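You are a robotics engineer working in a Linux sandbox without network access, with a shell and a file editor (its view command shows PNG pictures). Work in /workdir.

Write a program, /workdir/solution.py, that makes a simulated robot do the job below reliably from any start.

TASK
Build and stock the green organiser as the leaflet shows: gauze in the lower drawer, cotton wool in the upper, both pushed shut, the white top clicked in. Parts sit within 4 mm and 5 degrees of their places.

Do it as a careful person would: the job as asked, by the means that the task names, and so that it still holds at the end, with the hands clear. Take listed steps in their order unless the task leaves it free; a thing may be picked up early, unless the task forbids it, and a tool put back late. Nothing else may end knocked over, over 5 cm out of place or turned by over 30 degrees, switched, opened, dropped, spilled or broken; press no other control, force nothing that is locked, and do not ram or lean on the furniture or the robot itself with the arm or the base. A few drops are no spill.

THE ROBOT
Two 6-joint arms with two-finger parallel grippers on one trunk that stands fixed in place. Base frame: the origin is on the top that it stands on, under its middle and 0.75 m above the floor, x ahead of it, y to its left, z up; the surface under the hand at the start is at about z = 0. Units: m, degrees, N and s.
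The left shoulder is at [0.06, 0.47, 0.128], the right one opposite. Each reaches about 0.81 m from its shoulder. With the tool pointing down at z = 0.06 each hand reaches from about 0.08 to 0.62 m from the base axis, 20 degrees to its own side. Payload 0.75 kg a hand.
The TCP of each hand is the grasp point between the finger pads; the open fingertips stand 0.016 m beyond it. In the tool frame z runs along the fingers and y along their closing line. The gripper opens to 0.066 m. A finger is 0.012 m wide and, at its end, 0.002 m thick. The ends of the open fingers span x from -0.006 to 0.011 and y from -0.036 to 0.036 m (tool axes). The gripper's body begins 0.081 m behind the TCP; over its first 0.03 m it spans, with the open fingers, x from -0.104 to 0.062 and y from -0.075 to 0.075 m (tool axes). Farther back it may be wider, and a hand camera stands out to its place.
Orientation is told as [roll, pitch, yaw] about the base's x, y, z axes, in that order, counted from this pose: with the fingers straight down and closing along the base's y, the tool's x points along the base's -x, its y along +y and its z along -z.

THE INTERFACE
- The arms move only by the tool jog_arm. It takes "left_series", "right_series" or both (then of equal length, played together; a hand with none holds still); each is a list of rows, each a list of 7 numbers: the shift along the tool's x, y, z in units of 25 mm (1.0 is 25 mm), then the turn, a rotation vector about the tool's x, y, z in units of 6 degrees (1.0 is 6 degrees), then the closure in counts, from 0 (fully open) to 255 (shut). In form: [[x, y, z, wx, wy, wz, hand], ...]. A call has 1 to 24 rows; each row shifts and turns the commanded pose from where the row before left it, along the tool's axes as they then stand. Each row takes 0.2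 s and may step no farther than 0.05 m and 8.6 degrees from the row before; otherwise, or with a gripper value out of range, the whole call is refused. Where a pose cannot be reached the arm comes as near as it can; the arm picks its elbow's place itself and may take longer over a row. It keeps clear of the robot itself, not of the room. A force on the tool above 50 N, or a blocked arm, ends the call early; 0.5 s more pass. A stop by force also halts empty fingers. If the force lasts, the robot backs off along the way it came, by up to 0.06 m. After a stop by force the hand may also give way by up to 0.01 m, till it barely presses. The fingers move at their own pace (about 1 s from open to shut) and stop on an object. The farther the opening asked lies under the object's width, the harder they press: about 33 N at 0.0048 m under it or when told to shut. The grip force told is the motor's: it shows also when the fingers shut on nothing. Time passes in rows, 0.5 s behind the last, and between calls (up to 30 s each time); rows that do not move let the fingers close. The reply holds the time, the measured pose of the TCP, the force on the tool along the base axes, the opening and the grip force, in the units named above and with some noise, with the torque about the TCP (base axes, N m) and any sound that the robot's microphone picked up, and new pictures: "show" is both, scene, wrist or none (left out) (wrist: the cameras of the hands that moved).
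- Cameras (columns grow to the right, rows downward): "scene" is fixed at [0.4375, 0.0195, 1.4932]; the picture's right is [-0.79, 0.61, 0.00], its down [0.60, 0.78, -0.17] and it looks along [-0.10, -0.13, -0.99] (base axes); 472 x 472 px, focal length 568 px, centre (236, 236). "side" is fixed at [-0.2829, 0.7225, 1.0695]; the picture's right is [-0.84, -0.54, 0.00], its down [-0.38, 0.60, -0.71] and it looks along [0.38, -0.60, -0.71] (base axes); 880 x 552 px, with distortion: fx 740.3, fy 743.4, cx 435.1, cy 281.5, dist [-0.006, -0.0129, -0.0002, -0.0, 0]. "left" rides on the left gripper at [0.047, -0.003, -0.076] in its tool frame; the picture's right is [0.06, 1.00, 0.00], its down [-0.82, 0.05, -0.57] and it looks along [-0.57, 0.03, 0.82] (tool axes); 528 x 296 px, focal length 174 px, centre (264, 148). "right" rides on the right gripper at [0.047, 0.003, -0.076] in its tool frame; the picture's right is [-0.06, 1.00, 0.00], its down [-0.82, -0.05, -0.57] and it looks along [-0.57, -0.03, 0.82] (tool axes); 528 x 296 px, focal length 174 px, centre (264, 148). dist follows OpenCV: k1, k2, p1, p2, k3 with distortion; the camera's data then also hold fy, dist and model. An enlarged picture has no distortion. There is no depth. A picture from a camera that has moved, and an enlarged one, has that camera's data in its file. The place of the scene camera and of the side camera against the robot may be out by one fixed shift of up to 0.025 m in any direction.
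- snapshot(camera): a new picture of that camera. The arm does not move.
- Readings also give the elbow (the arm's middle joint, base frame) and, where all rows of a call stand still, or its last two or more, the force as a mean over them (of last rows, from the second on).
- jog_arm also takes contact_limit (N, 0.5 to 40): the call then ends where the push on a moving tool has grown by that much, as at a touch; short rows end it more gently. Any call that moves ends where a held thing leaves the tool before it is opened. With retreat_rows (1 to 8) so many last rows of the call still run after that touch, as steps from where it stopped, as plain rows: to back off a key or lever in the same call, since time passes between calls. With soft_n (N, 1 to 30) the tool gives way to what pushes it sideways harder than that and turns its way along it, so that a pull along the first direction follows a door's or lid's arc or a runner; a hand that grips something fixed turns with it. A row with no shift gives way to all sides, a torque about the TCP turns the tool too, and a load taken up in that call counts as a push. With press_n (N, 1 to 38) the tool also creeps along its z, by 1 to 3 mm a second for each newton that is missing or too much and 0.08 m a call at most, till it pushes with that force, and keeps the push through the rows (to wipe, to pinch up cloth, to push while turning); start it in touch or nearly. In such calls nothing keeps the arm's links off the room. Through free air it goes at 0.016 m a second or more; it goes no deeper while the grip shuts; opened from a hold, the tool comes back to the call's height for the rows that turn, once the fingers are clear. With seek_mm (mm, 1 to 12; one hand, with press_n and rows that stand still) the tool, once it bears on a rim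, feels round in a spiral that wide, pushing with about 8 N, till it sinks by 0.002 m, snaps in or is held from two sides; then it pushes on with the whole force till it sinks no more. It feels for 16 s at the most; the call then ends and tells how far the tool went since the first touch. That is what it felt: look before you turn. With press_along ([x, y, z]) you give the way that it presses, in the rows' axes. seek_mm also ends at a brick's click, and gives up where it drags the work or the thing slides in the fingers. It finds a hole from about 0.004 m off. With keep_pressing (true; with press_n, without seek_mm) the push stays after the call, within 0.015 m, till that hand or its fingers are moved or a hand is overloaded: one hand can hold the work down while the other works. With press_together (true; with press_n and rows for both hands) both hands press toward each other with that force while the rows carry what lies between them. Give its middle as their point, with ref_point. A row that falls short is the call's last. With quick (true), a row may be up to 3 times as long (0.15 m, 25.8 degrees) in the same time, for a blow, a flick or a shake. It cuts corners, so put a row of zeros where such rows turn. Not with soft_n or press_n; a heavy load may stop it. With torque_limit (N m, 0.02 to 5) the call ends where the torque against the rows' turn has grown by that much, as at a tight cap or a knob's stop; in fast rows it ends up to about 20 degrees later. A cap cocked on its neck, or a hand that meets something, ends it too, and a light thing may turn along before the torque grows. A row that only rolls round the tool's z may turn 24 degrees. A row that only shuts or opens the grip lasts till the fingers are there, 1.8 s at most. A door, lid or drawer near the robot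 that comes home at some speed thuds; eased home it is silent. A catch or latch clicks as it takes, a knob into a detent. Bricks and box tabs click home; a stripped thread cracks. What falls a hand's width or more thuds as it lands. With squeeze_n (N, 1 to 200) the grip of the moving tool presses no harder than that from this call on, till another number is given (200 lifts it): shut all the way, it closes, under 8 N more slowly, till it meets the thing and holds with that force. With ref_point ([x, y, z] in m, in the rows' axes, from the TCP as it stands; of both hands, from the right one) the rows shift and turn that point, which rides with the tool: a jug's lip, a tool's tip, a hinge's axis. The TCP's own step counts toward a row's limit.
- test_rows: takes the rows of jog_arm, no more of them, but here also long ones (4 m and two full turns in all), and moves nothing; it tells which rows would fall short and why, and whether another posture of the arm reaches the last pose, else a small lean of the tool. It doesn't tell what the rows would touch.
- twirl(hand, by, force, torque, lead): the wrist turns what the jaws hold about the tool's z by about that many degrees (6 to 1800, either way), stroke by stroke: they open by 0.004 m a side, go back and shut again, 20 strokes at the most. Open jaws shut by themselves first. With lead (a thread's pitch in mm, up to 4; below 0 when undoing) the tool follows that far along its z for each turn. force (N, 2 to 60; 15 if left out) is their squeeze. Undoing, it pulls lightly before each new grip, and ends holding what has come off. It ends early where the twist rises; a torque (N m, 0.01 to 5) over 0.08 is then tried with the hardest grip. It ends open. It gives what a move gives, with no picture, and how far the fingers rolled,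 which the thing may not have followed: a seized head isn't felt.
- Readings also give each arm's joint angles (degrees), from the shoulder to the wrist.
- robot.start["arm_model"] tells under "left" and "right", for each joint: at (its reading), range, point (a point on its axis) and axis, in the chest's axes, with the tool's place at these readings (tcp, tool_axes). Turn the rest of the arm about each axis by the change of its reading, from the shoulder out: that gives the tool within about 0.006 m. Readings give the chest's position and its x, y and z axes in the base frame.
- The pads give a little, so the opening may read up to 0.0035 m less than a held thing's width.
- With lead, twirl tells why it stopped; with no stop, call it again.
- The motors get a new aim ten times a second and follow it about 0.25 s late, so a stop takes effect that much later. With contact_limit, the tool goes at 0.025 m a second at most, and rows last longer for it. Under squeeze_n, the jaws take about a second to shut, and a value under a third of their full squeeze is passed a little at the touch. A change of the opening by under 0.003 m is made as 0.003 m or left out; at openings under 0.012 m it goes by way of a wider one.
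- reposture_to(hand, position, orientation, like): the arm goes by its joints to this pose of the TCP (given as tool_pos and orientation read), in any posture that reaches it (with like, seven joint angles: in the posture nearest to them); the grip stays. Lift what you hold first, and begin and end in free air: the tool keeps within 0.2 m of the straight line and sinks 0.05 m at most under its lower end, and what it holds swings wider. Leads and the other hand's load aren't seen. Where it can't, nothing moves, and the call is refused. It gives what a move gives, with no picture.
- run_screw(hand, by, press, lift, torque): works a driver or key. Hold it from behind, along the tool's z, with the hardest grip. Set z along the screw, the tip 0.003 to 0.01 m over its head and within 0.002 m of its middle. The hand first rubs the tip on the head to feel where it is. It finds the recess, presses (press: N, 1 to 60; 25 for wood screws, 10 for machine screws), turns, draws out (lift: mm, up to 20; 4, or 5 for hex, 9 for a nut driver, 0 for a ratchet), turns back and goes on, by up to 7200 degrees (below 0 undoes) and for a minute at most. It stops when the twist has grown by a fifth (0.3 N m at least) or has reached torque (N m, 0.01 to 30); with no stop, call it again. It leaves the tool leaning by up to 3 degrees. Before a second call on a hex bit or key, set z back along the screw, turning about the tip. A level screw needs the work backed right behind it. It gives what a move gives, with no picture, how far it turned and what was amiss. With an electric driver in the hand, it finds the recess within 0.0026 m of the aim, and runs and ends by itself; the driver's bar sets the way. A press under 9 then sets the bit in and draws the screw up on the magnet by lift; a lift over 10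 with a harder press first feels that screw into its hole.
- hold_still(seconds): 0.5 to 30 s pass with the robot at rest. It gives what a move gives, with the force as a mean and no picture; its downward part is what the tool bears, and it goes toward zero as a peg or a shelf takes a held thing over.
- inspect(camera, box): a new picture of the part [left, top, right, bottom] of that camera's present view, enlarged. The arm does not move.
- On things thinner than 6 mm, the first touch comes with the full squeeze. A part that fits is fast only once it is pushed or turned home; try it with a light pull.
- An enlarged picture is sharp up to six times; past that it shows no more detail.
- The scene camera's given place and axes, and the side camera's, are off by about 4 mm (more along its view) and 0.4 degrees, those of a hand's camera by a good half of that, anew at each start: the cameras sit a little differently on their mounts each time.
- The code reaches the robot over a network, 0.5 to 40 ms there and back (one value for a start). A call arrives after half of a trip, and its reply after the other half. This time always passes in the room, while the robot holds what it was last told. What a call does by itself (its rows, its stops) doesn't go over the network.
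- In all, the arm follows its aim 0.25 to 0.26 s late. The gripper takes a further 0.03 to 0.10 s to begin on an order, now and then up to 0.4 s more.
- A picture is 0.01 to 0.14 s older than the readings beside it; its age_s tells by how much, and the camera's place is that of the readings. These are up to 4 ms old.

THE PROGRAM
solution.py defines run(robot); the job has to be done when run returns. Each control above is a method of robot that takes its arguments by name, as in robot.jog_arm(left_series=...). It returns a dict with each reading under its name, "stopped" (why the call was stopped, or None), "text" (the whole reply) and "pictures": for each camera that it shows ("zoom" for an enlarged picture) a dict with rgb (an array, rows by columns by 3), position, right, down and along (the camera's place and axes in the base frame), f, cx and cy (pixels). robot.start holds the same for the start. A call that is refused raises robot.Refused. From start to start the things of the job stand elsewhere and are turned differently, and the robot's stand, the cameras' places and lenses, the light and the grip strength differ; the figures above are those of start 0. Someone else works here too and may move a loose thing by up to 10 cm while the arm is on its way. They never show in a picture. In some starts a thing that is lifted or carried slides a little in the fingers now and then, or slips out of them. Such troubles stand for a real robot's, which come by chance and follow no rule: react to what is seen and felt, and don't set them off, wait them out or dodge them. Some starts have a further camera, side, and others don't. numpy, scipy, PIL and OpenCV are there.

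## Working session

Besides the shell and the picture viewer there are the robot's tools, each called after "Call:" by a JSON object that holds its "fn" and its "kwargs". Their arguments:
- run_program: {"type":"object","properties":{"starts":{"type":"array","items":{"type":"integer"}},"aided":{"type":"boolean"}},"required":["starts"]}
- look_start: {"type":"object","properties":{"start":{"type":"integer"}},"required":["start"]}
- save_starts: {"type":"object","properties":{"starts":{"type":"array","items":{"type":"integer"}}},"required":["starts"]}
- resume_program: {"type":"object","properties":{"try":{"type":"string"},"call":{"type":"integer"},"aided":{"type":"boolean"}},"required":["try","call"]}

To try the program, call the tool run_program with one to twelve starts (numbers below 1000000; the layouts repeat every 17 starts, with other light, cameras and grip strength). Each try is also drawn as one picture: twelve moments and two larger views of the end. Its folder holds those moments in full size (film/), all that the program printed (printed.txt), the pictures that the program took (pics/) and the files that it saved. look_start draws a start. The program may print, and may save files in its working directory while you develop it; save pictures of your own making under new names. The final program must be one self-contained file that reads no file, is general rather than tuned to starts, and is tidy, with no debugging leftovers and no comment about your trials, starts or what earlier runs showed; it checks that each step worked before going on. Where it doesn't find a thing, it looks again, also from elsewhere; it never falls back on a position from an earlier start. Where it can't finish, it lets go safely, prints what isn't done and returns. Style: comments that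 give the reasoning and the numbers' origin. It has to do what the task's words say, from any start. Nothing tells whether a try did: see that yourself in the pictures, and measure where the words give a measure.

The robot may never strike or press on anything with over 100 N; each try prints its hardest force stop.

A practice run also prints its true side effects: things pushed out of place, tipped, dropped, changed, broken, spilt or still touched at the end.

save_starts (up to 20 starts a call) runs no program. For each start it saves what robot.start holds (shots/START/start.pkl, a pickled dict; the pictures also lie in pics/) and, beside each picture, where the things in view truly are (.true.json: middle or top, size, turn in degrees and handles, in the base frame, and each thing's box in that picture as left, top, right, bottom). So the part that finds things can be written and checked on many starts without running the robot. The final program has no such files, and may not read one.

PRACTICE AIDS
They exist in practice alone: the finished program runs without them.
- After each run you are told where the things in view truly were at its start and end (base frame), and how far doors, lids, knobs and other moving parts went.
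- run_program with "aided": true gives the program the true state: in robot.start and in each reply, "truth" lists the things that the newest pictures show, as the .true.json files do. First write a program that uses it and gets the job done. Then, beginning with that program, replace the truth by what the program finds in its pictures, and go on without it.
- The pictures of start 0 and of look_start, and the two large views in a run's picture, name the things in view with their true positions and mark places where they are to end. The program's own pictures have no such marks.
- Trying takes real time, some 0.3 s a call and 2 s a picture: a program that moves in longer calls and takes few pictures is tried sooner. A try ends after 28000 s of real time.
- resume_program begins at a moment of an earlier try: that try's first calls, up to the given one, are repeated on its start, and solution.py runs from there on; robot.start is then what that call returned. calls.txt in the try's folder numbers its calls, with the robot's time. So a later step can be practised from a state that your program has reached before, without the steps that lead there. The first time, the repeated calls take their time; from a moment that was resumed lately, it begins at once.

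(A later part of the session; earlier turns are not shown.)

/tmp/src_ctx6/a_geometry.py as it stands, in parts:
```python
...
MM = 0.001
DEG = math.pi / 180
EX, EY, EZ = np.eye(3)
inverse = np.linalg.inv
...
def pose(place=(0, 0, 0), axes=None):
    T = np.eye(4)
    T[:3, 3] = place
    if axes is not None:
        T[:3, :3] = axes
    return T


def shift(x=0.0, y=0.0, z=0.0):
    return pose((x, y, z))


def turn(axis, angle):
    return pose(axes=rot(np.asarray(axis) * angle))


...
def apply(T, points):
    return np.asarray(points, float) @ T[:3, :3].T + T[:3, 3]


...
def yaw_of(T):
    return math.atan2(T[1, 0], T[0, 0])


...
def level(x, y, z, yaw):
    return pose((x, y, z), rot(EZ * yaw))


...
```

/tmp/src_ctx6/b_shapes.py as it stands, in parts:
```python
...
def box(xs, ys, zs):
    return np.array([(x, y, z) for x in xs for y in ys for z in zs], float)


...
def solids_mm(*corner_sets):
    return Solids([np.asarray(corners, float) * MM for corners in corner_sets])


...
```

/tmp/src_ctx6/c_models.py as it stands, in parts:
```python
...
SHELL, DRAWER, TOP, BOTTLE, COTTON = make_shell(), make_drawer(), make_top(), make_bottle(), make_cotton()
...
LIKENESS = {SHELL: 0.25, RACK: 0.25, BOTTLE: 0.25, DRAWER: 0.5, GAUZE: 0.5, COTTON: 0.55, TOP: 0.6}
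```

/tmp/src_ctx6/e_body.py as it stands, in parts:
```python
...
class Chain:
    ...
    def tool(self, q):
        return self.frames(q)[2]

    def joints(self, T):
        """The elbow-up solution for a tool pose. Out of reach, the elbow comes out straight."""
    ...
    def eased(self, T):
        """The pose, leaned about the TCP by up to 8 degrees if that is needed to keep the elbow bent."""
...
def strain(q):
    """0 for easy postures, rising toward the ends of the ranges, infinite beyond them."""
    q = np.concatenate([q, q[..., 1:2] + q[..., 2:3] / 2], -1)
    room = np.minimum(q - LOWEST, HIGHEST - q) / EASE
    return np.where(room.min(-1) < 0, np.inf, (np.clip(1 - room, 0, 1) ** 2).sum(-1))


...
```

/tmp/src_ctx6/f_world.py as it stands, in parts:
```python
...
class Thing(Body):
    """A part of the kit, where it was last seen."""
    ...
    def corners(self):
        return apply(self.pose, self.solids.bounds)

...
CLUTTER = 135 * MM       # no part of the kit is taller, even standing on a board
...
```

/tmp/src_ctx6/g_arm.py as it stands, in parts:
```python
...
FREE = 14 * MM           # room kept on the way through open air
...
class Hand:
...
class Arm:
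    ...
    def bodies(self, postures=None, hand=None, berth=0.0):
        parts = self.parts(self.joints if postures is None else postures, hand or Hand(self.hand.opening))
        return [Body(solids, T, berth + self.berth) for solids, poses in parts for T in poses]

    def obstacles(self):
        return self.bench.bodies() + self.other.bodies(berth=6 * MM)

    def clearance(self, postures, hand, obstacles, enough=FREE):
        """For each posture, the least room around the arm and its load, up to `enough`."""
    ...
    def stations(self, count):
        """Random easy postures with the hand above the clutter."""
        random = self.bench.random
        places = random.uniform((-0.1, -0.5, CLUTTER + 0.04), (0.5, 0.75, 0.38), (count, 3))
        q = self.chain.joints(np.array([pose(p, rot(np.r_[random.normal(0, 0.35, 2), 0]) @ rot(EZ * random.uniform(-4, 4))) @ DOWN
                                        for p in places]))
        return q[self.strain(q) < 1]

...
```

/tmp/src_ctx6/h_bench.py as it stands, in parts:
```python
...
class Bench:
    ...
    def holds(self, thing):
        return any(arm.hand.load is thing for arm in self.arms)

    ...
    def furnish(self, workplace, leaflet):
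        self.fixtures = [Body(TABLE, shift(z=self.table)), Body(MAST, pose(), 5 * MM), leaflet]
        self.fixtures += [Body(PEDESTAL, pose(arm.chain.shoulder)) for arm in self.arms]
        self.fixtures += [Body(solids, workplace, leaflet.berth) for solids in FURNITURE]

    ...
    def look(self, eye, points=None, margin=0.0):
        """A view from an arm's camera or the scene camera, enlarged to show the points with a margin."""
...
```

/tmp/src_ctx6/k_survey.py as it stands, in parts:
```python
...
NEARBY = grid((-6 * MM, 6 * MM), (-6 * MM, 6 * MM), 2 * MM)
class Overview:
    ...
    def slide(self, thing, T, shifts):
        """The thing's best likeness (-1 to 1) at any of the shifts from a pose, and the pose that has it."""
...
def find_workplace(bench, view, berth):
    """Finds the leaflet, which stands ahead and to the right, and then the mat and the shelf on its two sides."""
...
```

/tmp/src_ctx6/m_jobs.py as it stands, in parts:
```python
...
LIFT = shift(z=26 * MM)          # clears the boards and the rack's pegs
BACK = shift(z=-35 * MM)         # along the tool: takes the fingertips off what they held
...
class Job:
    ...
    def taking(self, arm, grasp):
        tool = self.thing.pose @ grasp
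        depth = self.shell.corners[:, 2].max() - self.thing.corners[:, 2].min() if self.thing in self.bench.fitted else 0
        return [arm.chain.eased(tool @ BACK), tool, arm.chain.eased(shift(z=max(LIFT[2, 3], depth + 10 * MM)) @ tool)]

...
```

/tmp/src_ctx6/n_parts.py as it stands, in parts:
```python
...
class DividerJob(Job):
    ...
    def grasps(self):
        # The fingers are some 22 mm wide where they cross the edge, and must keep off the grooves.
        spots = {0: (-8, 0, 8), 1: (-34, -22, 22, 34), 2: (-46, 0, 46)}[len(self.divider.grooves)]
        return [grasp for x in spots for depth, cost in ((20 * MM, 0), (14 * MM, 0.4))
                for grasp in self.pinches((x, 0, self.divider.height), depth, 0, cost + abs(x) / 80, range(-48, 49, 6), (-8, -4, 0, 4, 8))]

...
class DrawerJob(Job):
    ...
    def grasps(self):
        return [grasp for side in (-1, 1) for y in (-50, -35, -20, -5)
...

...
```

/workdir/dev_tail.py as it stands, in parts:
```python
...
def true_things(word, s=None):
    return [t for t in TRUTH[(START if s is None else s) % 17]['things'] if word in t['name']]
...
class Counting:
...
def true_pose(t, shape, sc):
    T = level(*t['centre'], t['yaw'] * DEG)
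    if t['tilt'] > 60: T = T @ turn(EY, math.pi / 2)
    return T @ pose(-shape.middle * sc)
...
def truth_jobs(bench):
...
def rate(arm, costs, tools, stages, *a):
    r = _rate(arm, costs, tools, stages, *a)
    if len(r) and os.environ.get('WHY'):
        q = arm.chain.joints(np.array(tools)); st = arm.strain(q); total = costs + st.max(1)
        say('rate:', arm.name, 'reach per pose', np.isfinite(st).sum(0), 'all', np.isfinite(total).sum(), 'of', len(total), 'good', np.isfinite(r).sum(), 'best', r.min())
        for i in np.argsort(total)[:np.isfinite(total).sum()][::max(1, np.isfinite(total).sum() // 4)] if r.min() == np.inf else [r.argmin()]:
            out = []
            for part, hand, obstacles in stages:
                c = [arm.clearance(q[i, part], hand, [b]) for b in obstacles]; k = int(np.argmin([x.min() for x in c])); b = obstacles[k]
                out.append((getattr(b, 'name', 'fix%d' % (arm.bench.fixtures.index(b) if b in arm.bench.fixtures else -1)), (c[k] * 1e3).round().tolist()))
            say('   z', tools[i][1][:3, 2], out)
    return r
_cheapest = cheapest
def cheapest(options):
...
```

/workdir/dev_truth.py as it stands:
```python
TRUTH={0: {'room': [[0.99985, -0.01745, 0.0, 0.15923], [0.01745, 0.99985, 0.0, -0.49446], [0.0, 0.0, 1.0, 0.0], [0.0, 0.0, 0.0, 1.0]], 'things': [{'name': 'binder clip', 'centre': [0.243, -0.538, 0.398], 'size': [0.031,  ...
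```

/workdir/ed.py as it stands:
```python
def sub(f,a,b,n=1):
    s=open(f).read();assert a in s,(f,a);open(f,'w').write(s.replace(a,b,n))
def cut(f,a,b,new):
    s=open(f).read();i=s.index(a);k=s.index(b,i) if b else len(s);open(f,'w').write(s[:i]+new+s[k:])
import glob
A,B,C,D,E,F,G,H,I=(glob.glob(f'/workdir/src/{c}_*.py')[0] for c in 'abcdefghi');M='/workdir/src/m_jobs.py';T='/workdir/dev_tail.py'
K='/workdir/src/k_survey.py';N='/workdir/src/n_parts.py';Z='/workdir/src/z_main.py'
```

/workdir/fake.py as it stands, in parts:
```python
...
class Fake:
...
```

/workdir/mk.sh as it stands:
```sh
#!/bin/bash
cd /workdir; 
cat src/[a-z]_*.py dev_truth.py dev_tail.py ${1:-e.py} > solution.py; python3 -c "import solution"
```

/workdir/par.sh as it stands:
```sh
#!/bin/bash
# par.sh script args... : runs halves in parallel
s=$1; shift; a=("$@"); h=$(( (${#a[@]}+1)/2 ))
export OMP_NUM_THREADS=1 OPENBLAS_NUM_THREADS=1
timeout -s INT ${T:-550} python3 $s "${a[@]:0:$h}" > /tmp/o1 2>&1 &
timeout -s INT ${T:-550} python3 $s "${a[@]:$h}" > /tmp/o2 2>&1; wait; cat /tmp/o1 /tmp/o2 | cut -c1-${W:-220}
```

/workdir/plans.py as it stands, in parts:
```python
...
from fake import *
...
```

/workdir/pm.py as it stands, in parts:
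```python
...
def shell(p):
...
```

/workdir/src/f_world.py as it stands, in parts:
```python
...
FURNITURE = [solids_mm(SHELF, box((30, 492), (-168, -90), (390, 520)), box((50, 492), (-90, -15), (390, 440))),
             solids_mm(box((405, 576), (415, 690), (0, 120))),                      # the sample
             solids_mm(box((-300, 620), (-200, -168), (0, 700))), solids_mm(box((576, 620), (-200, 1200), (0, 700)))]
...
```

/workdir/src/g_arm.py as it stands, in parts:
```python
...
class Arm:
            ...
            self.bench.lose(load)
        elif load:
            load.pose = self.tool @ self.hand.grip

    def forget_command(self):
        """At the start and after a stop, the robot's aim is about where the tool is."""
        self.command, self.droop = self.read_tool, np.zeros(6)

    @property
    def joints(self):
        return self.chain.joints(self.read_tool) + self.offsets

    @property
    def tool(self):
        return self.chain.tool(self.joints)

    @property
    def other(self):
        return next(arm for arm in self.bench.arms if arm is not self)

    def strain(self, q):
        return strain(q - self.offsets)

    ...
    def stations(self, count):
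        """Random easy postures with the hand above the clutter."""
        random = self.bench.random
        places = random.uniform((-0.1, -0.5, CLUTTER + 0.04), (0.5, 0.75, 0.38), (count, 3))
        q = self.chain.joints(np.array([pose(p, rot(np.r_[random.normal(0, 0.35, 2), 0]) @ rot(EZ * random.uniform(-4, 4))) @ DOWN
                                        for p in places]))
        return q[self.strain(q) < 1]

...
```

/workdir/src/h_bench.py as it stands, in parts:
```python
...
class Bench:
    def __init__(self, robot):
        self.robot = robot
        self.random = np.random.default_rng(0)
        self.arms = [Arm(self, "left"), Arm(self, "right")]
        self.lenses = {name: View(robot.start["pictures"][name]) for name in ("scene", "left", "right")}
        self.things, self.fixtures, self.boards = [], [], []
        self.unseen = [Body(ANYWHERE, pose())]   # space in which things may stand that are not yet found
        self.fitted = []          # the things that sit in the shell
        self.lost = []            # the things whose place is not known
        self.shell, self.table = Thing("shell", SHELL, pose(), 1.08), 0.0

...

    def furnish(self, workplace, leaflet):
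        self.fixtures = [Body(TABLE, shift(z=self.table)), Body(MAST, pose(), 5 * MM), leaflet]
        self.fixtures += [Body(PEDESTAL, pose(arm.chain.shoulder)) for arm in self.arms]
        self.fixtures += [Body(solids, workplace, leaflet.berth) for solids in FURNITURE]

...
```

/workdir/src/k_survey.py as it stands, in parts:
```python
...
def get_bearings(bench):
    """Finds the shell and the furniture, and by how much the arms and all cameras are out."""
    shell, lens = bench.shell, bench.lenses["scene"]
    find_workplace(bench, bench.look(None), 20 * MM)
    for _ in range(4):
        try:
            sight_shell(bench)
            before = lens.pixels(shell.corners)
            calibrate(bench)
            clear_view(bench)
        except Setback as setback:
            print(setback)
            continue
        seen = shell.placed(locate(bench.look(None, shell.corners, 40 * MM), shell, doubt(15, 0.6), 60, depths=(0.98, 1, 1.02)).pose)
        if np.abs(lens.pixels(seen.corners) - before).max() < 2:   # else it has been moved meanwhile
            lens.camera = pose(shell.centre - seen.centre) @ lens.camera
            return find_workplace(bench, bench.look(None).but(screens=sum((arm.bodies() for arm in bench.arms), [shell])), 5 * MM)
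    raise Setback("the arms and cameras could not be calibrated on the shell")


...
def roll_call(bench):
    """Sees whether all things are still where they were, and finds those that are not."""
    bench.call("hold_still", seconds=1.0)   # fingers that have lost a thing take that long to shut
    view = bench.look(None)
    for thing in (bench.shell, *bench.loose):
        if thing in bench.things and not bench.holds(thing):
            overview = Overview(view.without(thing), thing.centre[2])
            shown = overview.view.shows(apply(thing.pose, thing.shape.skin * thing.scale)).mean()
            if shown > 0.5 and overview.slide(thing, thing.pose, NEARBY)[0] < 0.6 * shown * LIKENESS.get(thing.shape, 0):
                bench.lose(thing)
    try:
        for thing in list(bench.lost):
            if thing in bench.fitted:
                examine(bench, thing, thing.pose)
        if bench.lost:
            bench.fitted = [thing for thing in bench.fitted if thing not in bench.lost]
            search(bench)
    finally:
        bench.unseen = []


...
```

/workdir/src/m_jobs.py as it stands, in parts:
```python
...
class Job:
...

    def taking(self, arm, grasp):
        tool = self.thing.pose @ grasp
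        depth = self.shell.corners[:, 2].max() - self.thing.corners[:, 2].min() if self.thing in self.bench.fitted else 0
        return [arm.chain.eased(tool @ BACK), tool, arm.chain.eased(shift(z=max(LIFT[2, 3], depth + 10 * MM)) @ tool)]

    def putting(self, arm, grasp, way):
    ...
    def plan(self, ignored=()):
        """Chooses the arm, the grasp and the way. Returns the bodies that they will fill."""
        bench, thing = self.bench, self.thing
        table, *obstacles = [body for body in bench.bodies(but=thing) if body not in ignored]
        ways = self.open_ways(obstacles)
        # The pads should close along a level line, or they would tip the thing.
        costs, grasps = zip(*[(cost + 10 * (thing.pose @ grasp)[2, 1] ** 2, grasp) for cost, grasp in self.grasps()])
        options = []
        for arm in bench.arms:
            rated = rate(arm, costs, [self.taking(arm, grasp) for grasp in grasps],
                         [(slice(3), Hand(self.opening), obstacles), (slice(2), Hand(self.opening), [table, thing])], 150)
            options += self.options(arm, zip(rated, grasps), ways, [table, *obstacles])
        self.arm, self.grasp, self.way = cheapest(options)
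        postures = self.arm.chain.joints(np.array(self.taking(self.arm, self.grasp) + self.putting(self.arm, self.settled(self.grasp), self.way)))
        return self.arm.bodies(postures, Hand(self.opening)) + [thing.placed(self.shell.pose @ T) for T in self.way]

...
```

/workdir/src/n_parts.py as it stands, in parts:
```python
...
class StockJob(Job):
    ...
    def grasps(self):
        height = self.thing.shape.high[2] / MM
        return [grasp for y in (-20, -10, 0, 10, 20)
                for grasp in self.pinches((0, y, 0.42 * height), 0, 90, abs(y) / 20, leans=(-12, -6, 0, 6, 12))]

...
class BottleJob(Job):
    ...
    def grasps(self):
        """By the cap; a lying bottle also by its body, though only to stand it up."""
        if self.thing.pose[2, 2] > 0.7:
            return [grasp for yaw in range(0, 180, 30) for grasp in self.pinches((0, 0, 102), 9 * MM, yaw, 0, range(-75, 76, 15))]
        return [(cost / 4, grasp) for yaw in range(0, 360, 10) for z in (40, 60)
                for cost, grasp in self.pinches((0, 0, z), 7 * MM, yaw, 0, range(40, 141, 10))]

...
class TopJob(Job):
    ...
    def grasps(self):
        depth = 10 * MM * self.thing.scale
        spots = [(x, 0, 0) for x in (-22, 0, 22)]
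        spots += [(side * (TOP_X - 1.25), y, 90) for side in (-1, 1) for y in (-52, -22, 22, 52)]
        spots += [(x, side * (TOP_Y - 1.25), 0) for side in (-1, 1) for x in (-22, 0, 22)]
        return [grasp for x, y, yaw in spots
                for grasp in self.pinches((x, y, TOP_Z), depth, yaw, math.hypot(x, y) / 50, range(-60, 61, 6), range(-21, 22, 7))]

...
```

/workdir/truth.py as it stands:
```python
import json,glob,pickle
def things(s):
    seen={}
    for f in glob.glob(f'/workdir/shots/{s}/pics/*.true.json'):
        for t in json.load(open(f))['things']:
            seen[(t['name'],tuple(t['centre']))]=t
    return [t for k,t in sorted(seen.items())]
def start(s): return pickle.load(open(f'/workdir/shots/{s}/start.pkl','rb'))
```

View /workdir/v/a.png

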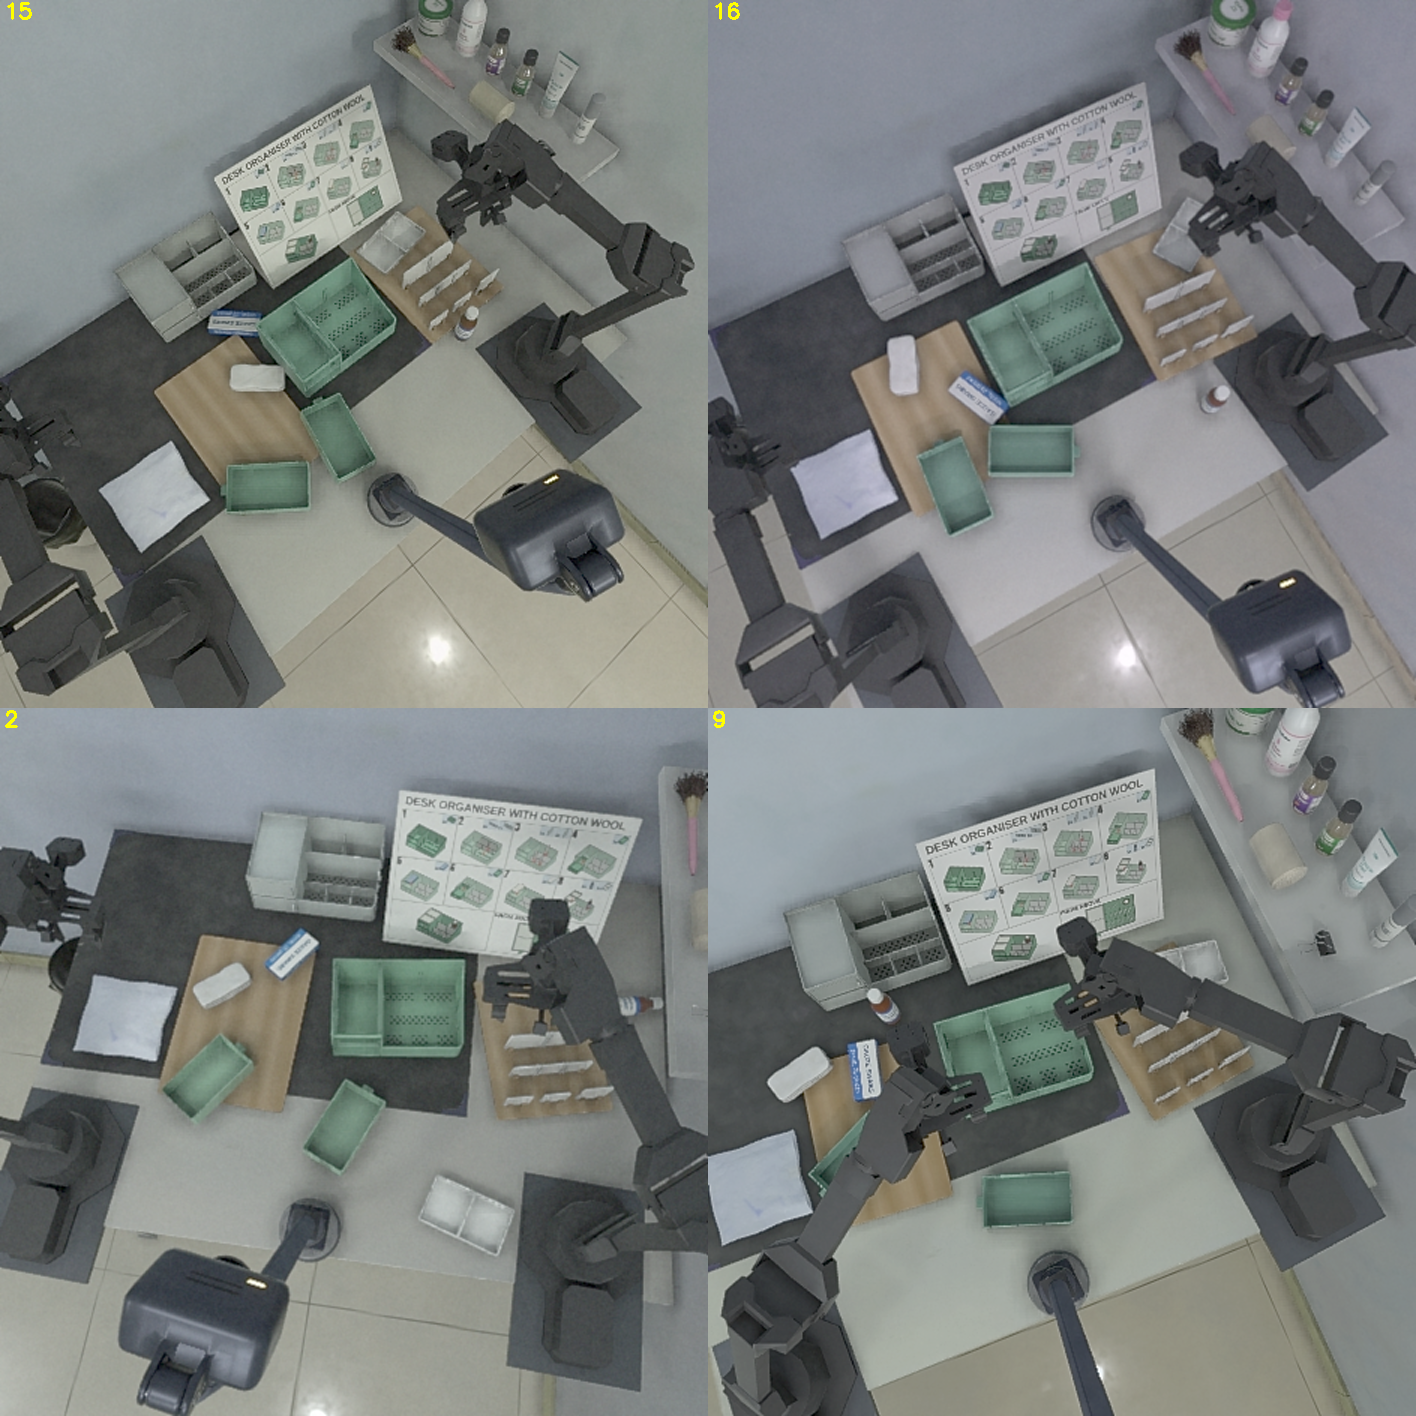

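```bash
cd /workdir && PYTHONPATH=. python3 - <<'EOF'
from ed import *
sub(F,"solids_mm(box((405, 576), (415, 690), (0, 120))),                      # the sample","solids_mm(*[box((x, 576), (y, 690), (0, z)) for x, y, z in ((407, 415, 52), (407, 572, 118), (460, 415, 118))]),   # the sample")
sub(N,"for y in (-20, -10, 0, 10, 20)","for y in range(-30, 31, 10)")
EOF
./mk.sh; J=gau ./par.sh plans.py 15 9 2 5;  WHY=1 J=top W=250 ./par.sh plans.py 16 | head -24; WHY=1 J=bot W=250 ./par.sh plans.py 2 | head -12; python3 - <<'EOF'
import sys;sys.path.insert(0,'/workdir')
from fake import *
for n in range(17):
    R=np.array(S.TRUTH[n]['room']);t=S.true_things('organiser top',n)[0];b=S.true_things('spirit',n)[0]
    print(n,'sh',(S.apply(S.inverse(R),[.06,-.47,0])*1e3)[:2].round(),'top',(S.apply(S.inverse(R),t['centre'])*1e3).round(),round(t['yaw']-S.yaw_of(R)/S.DEG),'bottle',(S.apply(S.inverse(R),b['centre'])*1e3).round(),b['yaw'],b['tilt'])
EOF
```

```text
15 gau:l19.9 1s
9 gau:l12.7 1s
2 gau:l13.0 2s
5 gau:l11.4 1s
[   0s c1] unpack [array([0.24, 0.32, 0.02]), array([0.36, 0.27, 0.01])] 0.3s
[   1s c1] rate: left reach per pose [0 0 0] all 0 of 4998 good 0 best inf
[  10s c1] rate: right reach per pose [4430 4487 4519] all 4340 of 4998 good 0 best inf
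[  10s c1]    z [ 0.  0. -1.] [('fix5', [-19.0, -22.0, -18.0]), ('top', [14.0, 4.0])]
[  10s c1]    z [-0.57 -0.17 -0.8 ] [('fix5', [-2.0, -11.0, -19.0]), ('fix0', [-2.0, 8.0])]
[  10s c1]    z [-0.07 -0.38 -0.92] [('fix5', [-41.0, -37.0, -41.0]), ('top', [14.0, 6.0])]
[  10s c1]    z [-0.06  0.37 -0.93] [('fix5', [-29.0, -35.0, -27.0]), ('top', [14.0, -2.0])]
[  11s c1] rate: left reach per pose [0 0 0] all 0 of 4998 good 0 best inf
[  19s c1] rate: right reach per pose [4430 4487 4519] all 4340 of 4998 good 0 best inf
[  19s c1]    z [ 0.  0. -1.] [('fix5', [-19.0, -22.0, -18.0]), ('top', [14.0, 4.0])]
[  19s c1]    z [-0.57 -0.17 -0.8 ] [('fix5', [-2.0, -11.0, -19.0]), ('fix0', [-2.0, 8.0])]
[  19s c1]    z [-0.07 -0.38 -0.92] [('fix5', [-41.0, -37.0, -41.0]), ('top', [14.0, 6.0])]
[  19s c1]    z [-0.06  0.37 -0.93] [('fix5', [-29.0, -35.0, -27.0]), ('top', [14.0, -2.0])]
[  20s c1] rate: left reach per pose [0 0 0] all 0 of 4998 good 0 best inf
[  29s c1] rate: right reach per pose [4430 4487 4519] all 4340 of 4998 good 0 best inf
[  29s c1]    z [ 0.  0. -1.] [('fix5', [-19.0, -22.0, -18.0]), ('top', [14.0, 4.0])]
[  29s c1]    z [-0.57 -0.17 -0.8 ] [('fix5', [-2.0, -11.0, -19.0]), ('fix0', [-2.0, 8.0])]
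[  29s c1]    z [-0.07 -0.38 -0.92] [('fix5', [-41.0, -37.0, -41.0]), ('top', [14.0, 6.0])]
[  29s c1]    z [-0.06  0.37 -0.93] [('fix5', [-29.0, -35.0, -27.0]), ('top', [14.0, -2.0])]
16 top:NONE 28s
[   0s c1] unpack [array([0.22, 0.29, 0.02]), array([0.34, 0.24, 0.01])] 0.3s
[   0s c1] rate: left reach per pose [0 0 0] all 0 of 1584 good 0 best inf
[   2s c1] rate: right reach per pose [669 722 800] all 659 of 1584 good 0 best inf
[   2s c1]    z [-0.33 -0.1  -0.94] [('fix9', [-21.0, -23.0, -22.0]), ('fix0', [14.0, 8.0])]
[   2s c1]    z [ 0.15 -0.48 -0.87] [('fix5', [-23.0, -23.0, -23.0]), ('fix0', [14.0, -4.0])]
[   2s c1]    z [ 0.59  0.69 -0.41] [('fix5', [-24.0, -35.0, -24.0]), ('fix0', [-10.0, -24.0])]
[   2s c1]    z [ 0.4   0.88 -0.26] [('fix7', [-21.0, -21.0, -21.0]), ('fix0', [-31.0, -40.0])]
[   2s c1]    z [ 0.92 -0.39  0.  ] [('fix5', [-12.0, -11.0, -32.0]), ('fix0', [-59.0, -59.0])]
[   2s c1] rate: left reach per pose [0 0 0] all 0 of 1584 good 0 best inf
[   3s c1] rate: right reach per pose [669 722 800] all 659 of 1584 good 0 best inf
[   3s c1]    z [-0.33 -0.1  -0.94] [('fix9', [-21.0, -23.0, -22.0]), ('fix0', [14.0, 8.0])]
[   3s c1]    z [ 0.15 -0.48 -0.87] [('fix5', [-23.0, -23.0, -23.0]), ('fix0', [14.0, -4.0])]
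0 sh [-99.  26.] top [275.  -2.  16.] -7 bottle [ 53. 415.  56.] 8.0 0
1 sh [-134.  -28.] top [241.  38.  16.] -161 bottle [ 83. -43.  56.] 156.0 0
2 sh [-185.   -8.] top [-163.  194.    8.] -18 bottle [ 276. -100.   17.] 17.0 90
3 sh [-168.  -29.] top [256.   8.  18.] 152 bottle [142. 188.  71.] 6.0 0
4 sh [-132.  -17.] top [246.  86.  16.] 78 bottle [265. 210.  64.] 3.0 0
5 sh [-211.  -35.] top [274.  -8.  17.] 10 bottle [344. 455.  58.] 80.0 0
6 sh [-185.  -48.] top [249.  10.  18.] 166 bottle [312. 289.  61.] 155.0 0
7 sh [-137.  -44.] top [267. -12.  17.] -172 bottle [-68. 134.  58.] -48.0 0
8 sh [-136.  -14.] top [217. -19.  15.] -101 bottle [177. 162.  65.] 154.0 0
9 sh [-116.  -26.] top [240.  -4.  17.] -7 bottle [364. 566.  58.] 104.0 0
10 sh [-175.   21.] top [257.  56.  17.] 10 bottle [301. 408.  56.] -103.0 0
11 sh [-127.  -14.] top [258.  69.  19.] 34 bottle [279. 207.  72.] -85.0 0
12 sh [-119.  -16.] top [-138.  234.    8.] 177 bottle [ -6. 437.  56.] -29.0 0
13 sh [-196.  -47.] top [243.  26.  17.] -184 bottle [ 53. 244.  59.] 8.0 0
14 sh [-136.   44.] top [228.  77.  17.] -28 bottle [ 20. 277.  58.] 149.0 0
15 sh [-173.   38.] top [283. 102.  18.] 9 bottle [ -9. 133.  62.] 41.0 0
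16 sh [-109.  -26.] top [272. -19.  19.] 30 bottle [-83. 149.  63.] 65.0 0
```

```bash
cd /workdir && cat > an31.py <<'EOF'
import sys;sys.path.insert(0,'/workdir')
from fake import *
S.say=lambda *a:None
for a in sys.argv[1:]:
    n,k=map(int,a.split(','))
    S.START=n;b=S.Bench(S.Counting(Fake(n)));J=S.truth_jobs(b)
    for j in J[:k]: j.thing.pose=b.shell.pose@j.home;b.fitted.append(j.thing)
    j=J[k];arm=b.arms[1];G=j.grasps();T=np.array([j.taking(arm,g) for c,g in G]);q=arm.chain.joints(T);ok=np.flatnonzero(np.isfinite(arm.strain(q)).all(1))
    table,*ob=b.bodies(but=j.thing);h=S.Hand(j.opening)
    c2=arm.clearance(q[ok,1],h,[table,j.thing]);ok=ok[c2>.0008]
    C=np.array([arm.clearance(q[ok].reshape(-1,6),h,[o],.03).reshape(-1,3) for o in ob])*1e3
    print(n,j.thing.name,len(ok))
    for key in (C.min((0,2)),C[:,:,1].min(0)):
      for i in np.argsort(-key)[:5]:
        print('  at',(G[ok[i]][1][:3,3]*1e3).round(),'z',T[ok[i],1,:3,2],'q',(q[ok[i],1]/S.DEG).round(),{getattr(o,'name',m+1):C[m,i].round().tolist() for m,o in enumerate(ob) if C[m,i].min()<6})
EOF
./par.sh an31.py 16,10 2,9 9,10 7,10
```

```text
16 top 2075
  at [ 27. -82.  23.] z [-0.54 -0.03 -0.84] q [ -8.  49.  57.  -6. 106. 142.] {9: [12.0, 6.0, 2.0], 10: [5.0, 20.0, 8.0]}
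  at [-29.  82.  22.] z [ 0.7   0.25 -0.66] q [  -3.   -2.  157.  140.   26. -168.] {5: [27.0, -0.0, 13.0], 11: [15.0, 5.0, 24.0]}
  at [  3. -82.  22.] z [-0.61 -0.08 -0.78] q [ -8.  48.  61. -10. 107. 142.] {5: [12.0, 13.0, 5.0], 7: [4.0, 0.0, 0.0], 9: [12.0, 4.0, -0.0]}
  at [48. 63. 21.] z [ 0.22 -0.86 -0.47] q [ 33.  35. 103. -58.  81. 116.] {11: [16.0, -1.0, 25.0], 'shell': [4.0, 3.0, 14.0]}
  at [48. 63. 21.] z [ 0.17 -0.82 -0.55] q [ 32.  33. 102. -53.  79. 112.] {5: [15.0, 8.0, -1.0], 11: [21.0, 2.0, 28.0]}
  at [ 27. -82.  23.] z [-0.54 -0.03 -0.84] q [ -8.  49.  57.  -6. 106. 142.] {9: [12.0, 6.0, 2.0], 10: [5.0, 20.0, 8.0]}
  at [ 28. -83.  22.] z [-0.66  0.   -0.76] q [ -8.  57.  45.  -6. 118. -42.] {'leaflet': [-1.0, 3.0, -3.0]}
  at [ 27. -83.  22.] z [-0.59  0.06 -0.81] q [-10.  53.  52.  -2. 112. -41.] {'leaflet': [4.0, 3.0, -2.0], 10: [4.0, 15.0, 2.0]}
  at [  3. -83.  22.] z [-0.66  0.   -0.76] q [-10.  51.  56.  -7. 113. -43.] {'leaflet': [3.0, 2.0, -4.0], 7: [6.0, 4.0, 4.0], 9: [21.0, 8.0, 3.0]}
  at [ 27. -82.  23.] z [-0.5  -0.12 -0.86] q [ -6.  46.  62. -10. 101. 147.] {'leaflet': [-1.0, 4.0, 4.0], 5: [14.0, 5.0, -3.0], 9: [9.0, 2.0, -3.0]}
2 bottle 98
  at [-7.  0. 47.] z [-0.61 -0.19 -0.77] q [ -3.  58.  43. -14. 116. -22.] {'leaflet': [1.0, 12.0, 9.0], 7: [3.0, -5.0, -5.0], 9: [-9.0, -10.0, -14.0]}
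  at [-7.  1. 47.] z [-0.58 -0.32 -0.75] q [ -1.  56.  49. -20. 111. -15.] {'leaflet': [-8.0, 3.0, 1.0], 9: [4.0, -9.0, -14.0]}
  at [-7.  1. 67.] z [-0.58 -0.32 -0.75] q [ -0.  63.  35. -21. 118. -17.] {'leaflet': [-15.0, -1.0, -3.0], 9: [9.0, 13.0, 3.0]}
  at [-8.  1. 57.] z [ 0.52  0.   -0.85] q [-11.  18. 115.  19.  17. -47.] {5: [-11.0, -16.0, -15.0], 7: [-11.0, -12.0, -12.0], 9: [-15.0, -12.0, -16.0]}
  at [-8.  1. 38.] z [ 0.37 -0.06 -0.93] q [ -9.  17. 112.   1.  29. -29.] {5: [-17.0, -14.0, -17.0], 7: [-10.0, -13.0, -13.0], 9: [-16.0, -14.0, -15.0]}
  at [-7.  1. 67.] z [-0.58 -0.32 -0.75] q [ -0.  63.  35. -21. 118. -17.] {'leaflet': [-15.0, -1.0, -3.0], 9: [9.0, 13.0, 3.0]}
  at [-7.  1. 47.] z [-0.58 -0.32 -0.75] q [ -1.  56.  49. -20. 111. -15.] {'leaflet': [-8.0, 3.0, 1.0], 9: [4.0, -9.0, -14.0]}
  at [-7.  0. 47.] z [-0.61 -0.19 -0.77] q [ -3.  58.  43. -14. 116. -22.] {'leaflet': [1.0, 12.0, 9.0], 7: [3.0, -5.0, -5.0], 9: [-9.0, -10.0, -14.0]}
  at [-8.  1. 38.] z [ 0.37 -0.06 -0.93] q [ -9.  17. 112.   1.  29. -29.] {5: [-17.0, -14.0, -17.0], 7: [-10.0, -13.0, -13.0], 9: [-16.0, -14.0, -15.0]}
  at [-8.  1. 57.] z [ 0.52  0.   -0.85] q [-11.  18. 115.  19.  17. -47.] {5: [-11.0, -16.0, -15.0], 7: [-11.0, -12.0, -12.0], 9: [-15.0, -12.0, -16.0]}
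9 top 1916
  at [-27. -76.  21.] z [ 0.74 -0.07 -0.66] q [ -21.   -3.  157.  152.   24. -154.] {}
  at [44. 28. 20.] z [-0.3  -0.82 -0.49] q [ 20.  45.  81. -43. 100. 125.] {'leaflet': [1.0, -1.0, 12.0], 5: [20.0, 11.0, 3.0], 11: [17.0, 2.0, 22.0]}
  at [44. 28. 20.] z [-0.24 -0.83 -0.5 ] q [ 21.  43.  84. -44.  97. 132.] {'leaflet': [9.0, 5.0, 18.0], 5: [16.0, 7.0, -1.0], 11: [16.0, 2.0, 23.0]}
  at [44. 59. 20.] z [-0.31 -0.76 -0.57] q [ 22.  45.  76. -37. 101. 124.] {'leaflet': [2.0, -1.0, 12.0], 11: [21.0, 2.0, 23.0]}
  at [44. 59. 21.] z [-0.31 -0.69 -0.65] q [ 21.  43.  77. -33.  98. 123.] {'leaflet': [5.0, 1.0, 14.0], 5: [13.0, 5.0, -2.0], 11: [23.0, 2.0, 23.0]}
  at [-27. -76.  21.] z [ 0.74 -0.07 -0.66] q [ -21.   -3.  157.  152.   24. -154.] {}
  at [44. 28. 20.] z [-0.24 -0.83 -0.5 ] q [ 21.  43.  84. -44.  97. 132.] {'leaflet': [9.0, 5.0, 18.0], 5: [16.0, 7.0, -1.0], 11: [16.0, 2.0, 23.0]}
  at [-44.  59.  20.] z [-0.03 -0.82 -0.57] q [ 34.  29. 109. -42.  85. 164.] {5: [13.0, 5.0, -4.0], 11: [22.0, 2.0, 27.0]}
  at [43. 28. 20.] z [-0.18 -0.85 -0.5 ] q [ 22.  41.  88. -46.  94. 140.] {5: [12.0, 4.0, -4.0], 11: [14.0, 2.0, 22.0]}
  at [44. 28. 20.] z [-0.31 -0.76 -0.57] q [ 19.  42.  82. -39.  97. 124.] {'leaflet': [5.0, 2.0, 15.0], 5: [9.0, 2.0, -7.0], 11: [19.0, 2.0, 22.0]}
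7 top 1865
  at [-27.  75.  21.] z [-0.68 -0.   -0.74] q [ -4.  57.  46.  -3. 119. -15.] {7: [3.0, 2.0, 2.0], 9: [8.0, 7.0, 3.0]}
  at [-44. -59.  20.] z [-0.03 -0.82 -0.57] q [ 30.  46.  75. -44.  95. 116.] {5: [22.0, 15.0, 6.0], 11: [19.0, 2.0, 24.0]}
  at [-27.  75.  21.] z [-0.66 -0.09 -0.74] q [ -2.  56.  48.  -7. 117. -11.] {9: [12.0, 7.0, 2.0]}
  at [-44. -59.  20.] z [-0.1  -0.83 -0.55] q [ 30.  49.  70. -43. 100. 109.] {'leaflet': [9.0, 3.0, 16.0], 11: [16.0, 1.0, 21.0]}
  at [-44. -59.  21.] z [-0.13 -0.77 -0.62] q [ 28.  48.  69. -38.  98. 108.] {'leaflet': [10.0, 4.0, 17.0], 11: [18.0, 0.0, 21.0]}
  at [-27.  75.  21.] z [-0.66 -0.09 -0.74] q [ -2.  56.  48.  -7. 117. -11.] {9: [12.0, 7.0, 2.0]}
  at [-44. -27.  20.] z [-0.03 -0.82 -0.57] q [ 27.  44.  79. -46.  91. 116.] {'leaflet': [14.0, 5.0, 18.0], 5: [9.0, 4.0, -4.0], 11: [19.0, 3.0, 23.0]}
  at [-27.  75.  21.] z [-0.68 -0.   -0.74] q [ -4.  57.  46.  -3. 119. -15.] {7: [3.0, 2.0, 2.0], 9: [8.0, 7.0, 3.0]}
  at [-44. -59.  20.] z [-0.03 -0.82 -0.57] q [ 30.  46.  75. -44.  95. 116.] {5: [22.0, 15.0, 6.0], 11: [19.0, 2.0, 24.0]}
  at [-44. -59.  21.] z [-0.06 -0.76 -0.65] q [ 29.  44.  75. -40.  93. 114.] {5: [12.0, 6.0, -1.0], 11: [20.0, 2.0, 23.0]}
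```

```bash
cd /workdir && cat > an32.py <<'EOF'
import sys;sys.path.insert(0,'/workdir')
from fake import *
S.locate=S._locate;S.say=lambda *a:None
for n in map(int,sys.argv[1:]):
    S.START=n;b=S.Bench(S.Counting(Fake(n)));S.find_workplace(b,b.look(None),.02);a=b.arms[1];ob=a.obstacles()
    st=a.stations(500);C=np.array([a.clearance(st,a.hand,[x]) for x in ob]);print(n,len(st),(C>.0139).sum(1),(C>.0139).all(0).sum())
    q=a.joints;print((q/S.DEG).round(),S.apply(S.inverse(b.fixtures[-1].pose),a.chain.shoulder)*1e3)
    for j in range(3):
        print(j,(a.clearance(q+np.outer(np.arange(-30,61,5)*S.DEG,np.eye(6)[j]),a.hand,ob,.05)*1e3).round())
EOF
./par.sh an32.py 43 34; python3 -c "
import truth
for t in truth.things(2):
    if 'spirit' in t['name']: print(t)"
```

```text
43 119 [104  98 104 104 103  17 104  67 104  66 104 103 104 101 100  92  97] 2
[50.  2. 81. -0. 98. 49.] [-96.34 -32.59 128.55]
0 [-14. -15. -15. -15. -15. -15. -15. -15. -14. -14. -12.  -9.  -7.  -5.  -3.  -0.   3.  -8.   1.]
1 [ -41.  -23.   -2.    9.    3.   -6.  -15.  -24.  -28.  -19.  -34.  -70.  -75.  -75.  -75.  -86. -115. -115. -115.]
2 [-15. -15. -15. -15. -15. -15. -15. -15. -15. -15. -15. -15. -30. -39. -40. -43. -57. -73. -75.]
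34 119 [104  98 104 104 103  22 104  91 104  75 102 103 104  89  90  76  83] 1
[ 36.  -8.  75.  -0. 115.  36.] [-78.77  17.18 127.28]
0 [-33. -21.   0.   2.  -0.  -0.  -1.  -1.  -3.  -5.  -7. -10. -11. -12. -13. -14. -15. -15. -15.]
1 [ -6.   7.  21.  24.  14.   7.  -1. -11. -19. -22. -19. -10.   4. -16. -49. -75. -75. -75. -75.]
2 [ -3.  -2.  -1.  -1.  -1.  -1.  -1.  -1.  -1.  -1.  -1.  -1.  -6. -10. -14. -17. -20. -23. -28.]
{'name': 'surgical spirit bottle', 'centre': [0.526, -0.538, 0.015], 'size': [0.035, 0.035, 0.112], 'yaw': 17.0, 'tilt': 90, 'foot_top_z': [-0.005, 0.035]}
```

```bash
cd /workdir && PYTHONPATH=. python3 - <<'EOF'
from ed import *
sub(G,"""        places = random.uniform((-0.1, -0.5, CLUTTER + 0.04), (0.5, 0.75, 0.38), (count, 3))
""","""        places = self.chain.shoulder * (1, 1, 0) + random.uniform((-0.16, -0.5, CLUTTER + 0.04), (0.44, 0.5, 0.38), (count, 3))
""")
sub(K,"bench.look(None), 20 * MM)","bench.look(None), 10 * MM)")
sub(M,"""        return [arm.chain.eased(tool @ BACK), tool, arm.chain.eased(shift(z=max(LIFT[2, 3], depth + 10 * MM)) @ tool)]
""","""        lift = shift(*tool[:2, 2] * BACK[2, 3] * self.drawn_back, max(LIFT[2, 3], depth + 10 * MM))
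        return [arm.chain.eased(tool @ BACK), tool, arm.chain.eased(lift @ tool)]
""")
sub(M,"""    def taking(self, arm, grasp):
""","""    @property
    def drawn_back(self):
        \"\"\"A flat thing near the shelf is lifted slantwise, the way the hand came, for the elbow has no room to rise.\"\"\"
        return np.ptp(self.thing.corners[:, 2]) < 42 * MM and apply(inverse(self.bench.workplace), self.thing.centre)[1] < 60 * MM

    def taking(self, arm, grasp):
""")
sub(H,"""    def furnish(self, workplace, leaflet):
""","""    def furnish(self, workplace, leaflet):
        self.workplace = workplace
""")
sub(H,"""self.shell, self.table = Thing("shell", SHELL, pose(), 1.08), 0.0""","""self.shell, self.table, self.workplace = Thing("shell", SHELL, pose(), 1.08), 0.0, pose()""")
sub(M,"""                         [(slice(3), Hand(self.opening), obstacles), (slice(2), Hand(self.opening), [table, thing])], 150)
""","""                         [(slice(2), Hand(self.opening), [table, thing, *bench.boards]),
                          (slice(3), Hand(self.opening), [body for body in obstacles if body not in bench.boards])], 150)
""")
sub(M,"""            for part, hand, obstacles in stages:
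                room = arm.clearance(q[batch, part].reshape(-1, 6), hand, obstacles).reshape(len(batch), -1).min(1)
                rated[batch] += np.where(room < 0.8 * MM, np.inf, 2 * (1 - room / FREE) ** 2)
""","""            for part, hand, obstacles in stages:
                if len(batch):
                    room = arm.clearance(q[batch, part].reshape(-1, 6), hand, obstacles).reshape(len(batch), -1).min(1)
                    rated[batch] += np.where(room < 0.8 * MM, np.inf, 2 * (1 - room / FREE) ** 2)
                    batch = batch[np.isfinite(rated[batch])]
""")
sub(N,"for y in (-52, -22, 22, 52)]","for y in (-58, -46, -22, 22, 46, 58)]")
sub(N,"for z in (40, 60)\n","for z in (20, 40, 60)\n")
sub(N,"range(40, 141, 10))]","range(30, 151, 10))]")
sub(T,"    if t['tilt'] > 60: T = T @ turn(EY, math.pi / 2)","    if t['tilt'] > 60: T = level(*t['centre'], -80 * DEG) @ turn(EY, math.pi / 2)")
sub(K,"""            if shown > 0.5 and overview.slide(thing, thing.pose, NEARBY)[0] < 0.6 * shown * LIKENESS.get(thing.shape, 0):""","""            if shown > 0.5 and overview.slide(thing, thing.pose, NEARBY)[0] < 0.6 * shown * LIKENESS[thing.shape]:""")
sub(K,"if thing in bench.things and not bench.holds(thing):\n            overview","if thing in bench.things and thing.shape in LIKENESS and not bench.holds(thing):\n            overview")
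EOF
./mk.sh; sed -i 's/b.look(None),.02)/b.look(None),.01)/' an29.py; ./par.sh an29.py $(seq 0 50) | grep -v 'ok [0-3]s'; J=top ./par.sh plans.py $(seq 0 16) | tr '\n' ';';  J=bot ./par.sh plans.py 1 2 9 7
```

```text
9 [-4.  1. -0.] [{}, {5: 0}] ok 5s
12 [-17.  10.  -0.] [{}, {5: 2}] ok 7s
16 [ -4. -11.  -0.] [{}, {}] ok 19s
17 [-10.   0.  -1.] [{}, {5: 4}] ok 30s
26 [-10.  -7.  -0.] [{}, {5: -1}] ok 7s
34 [-20.   8.  -1.] [{}, {5: 6}] no free place for the right arm 38s
46 [-13.   5.  -1.] [{}, {5: 2}] ok 7s
50 [ 4. -8. -0.] [{}, {7: -5}] ok 6s
0 top:r4.5 6s;1 top:r4.9 6s;2 top:r2.0 2s;3 top:r5.9 7s;4 top:r3.3 6s;5 top:r4.5 6s;6 top:r5.7 7s;7 top>:r6.8 20s;8 top:r5.4 6s;9 top:r6.2 6s;10 top:r4.2 3s;11 top:r6.3 7s;12 top:r1.6 2s;13 top:r4.5 6s;14 top:r1.9 2s;15 top:r3.8 3s;16 top:r16.1 8s;1 bot:r1.7 0s
2 bot:NONE 5s
9 bot:r4.9 0s
7 bot:r1.4 1s
```

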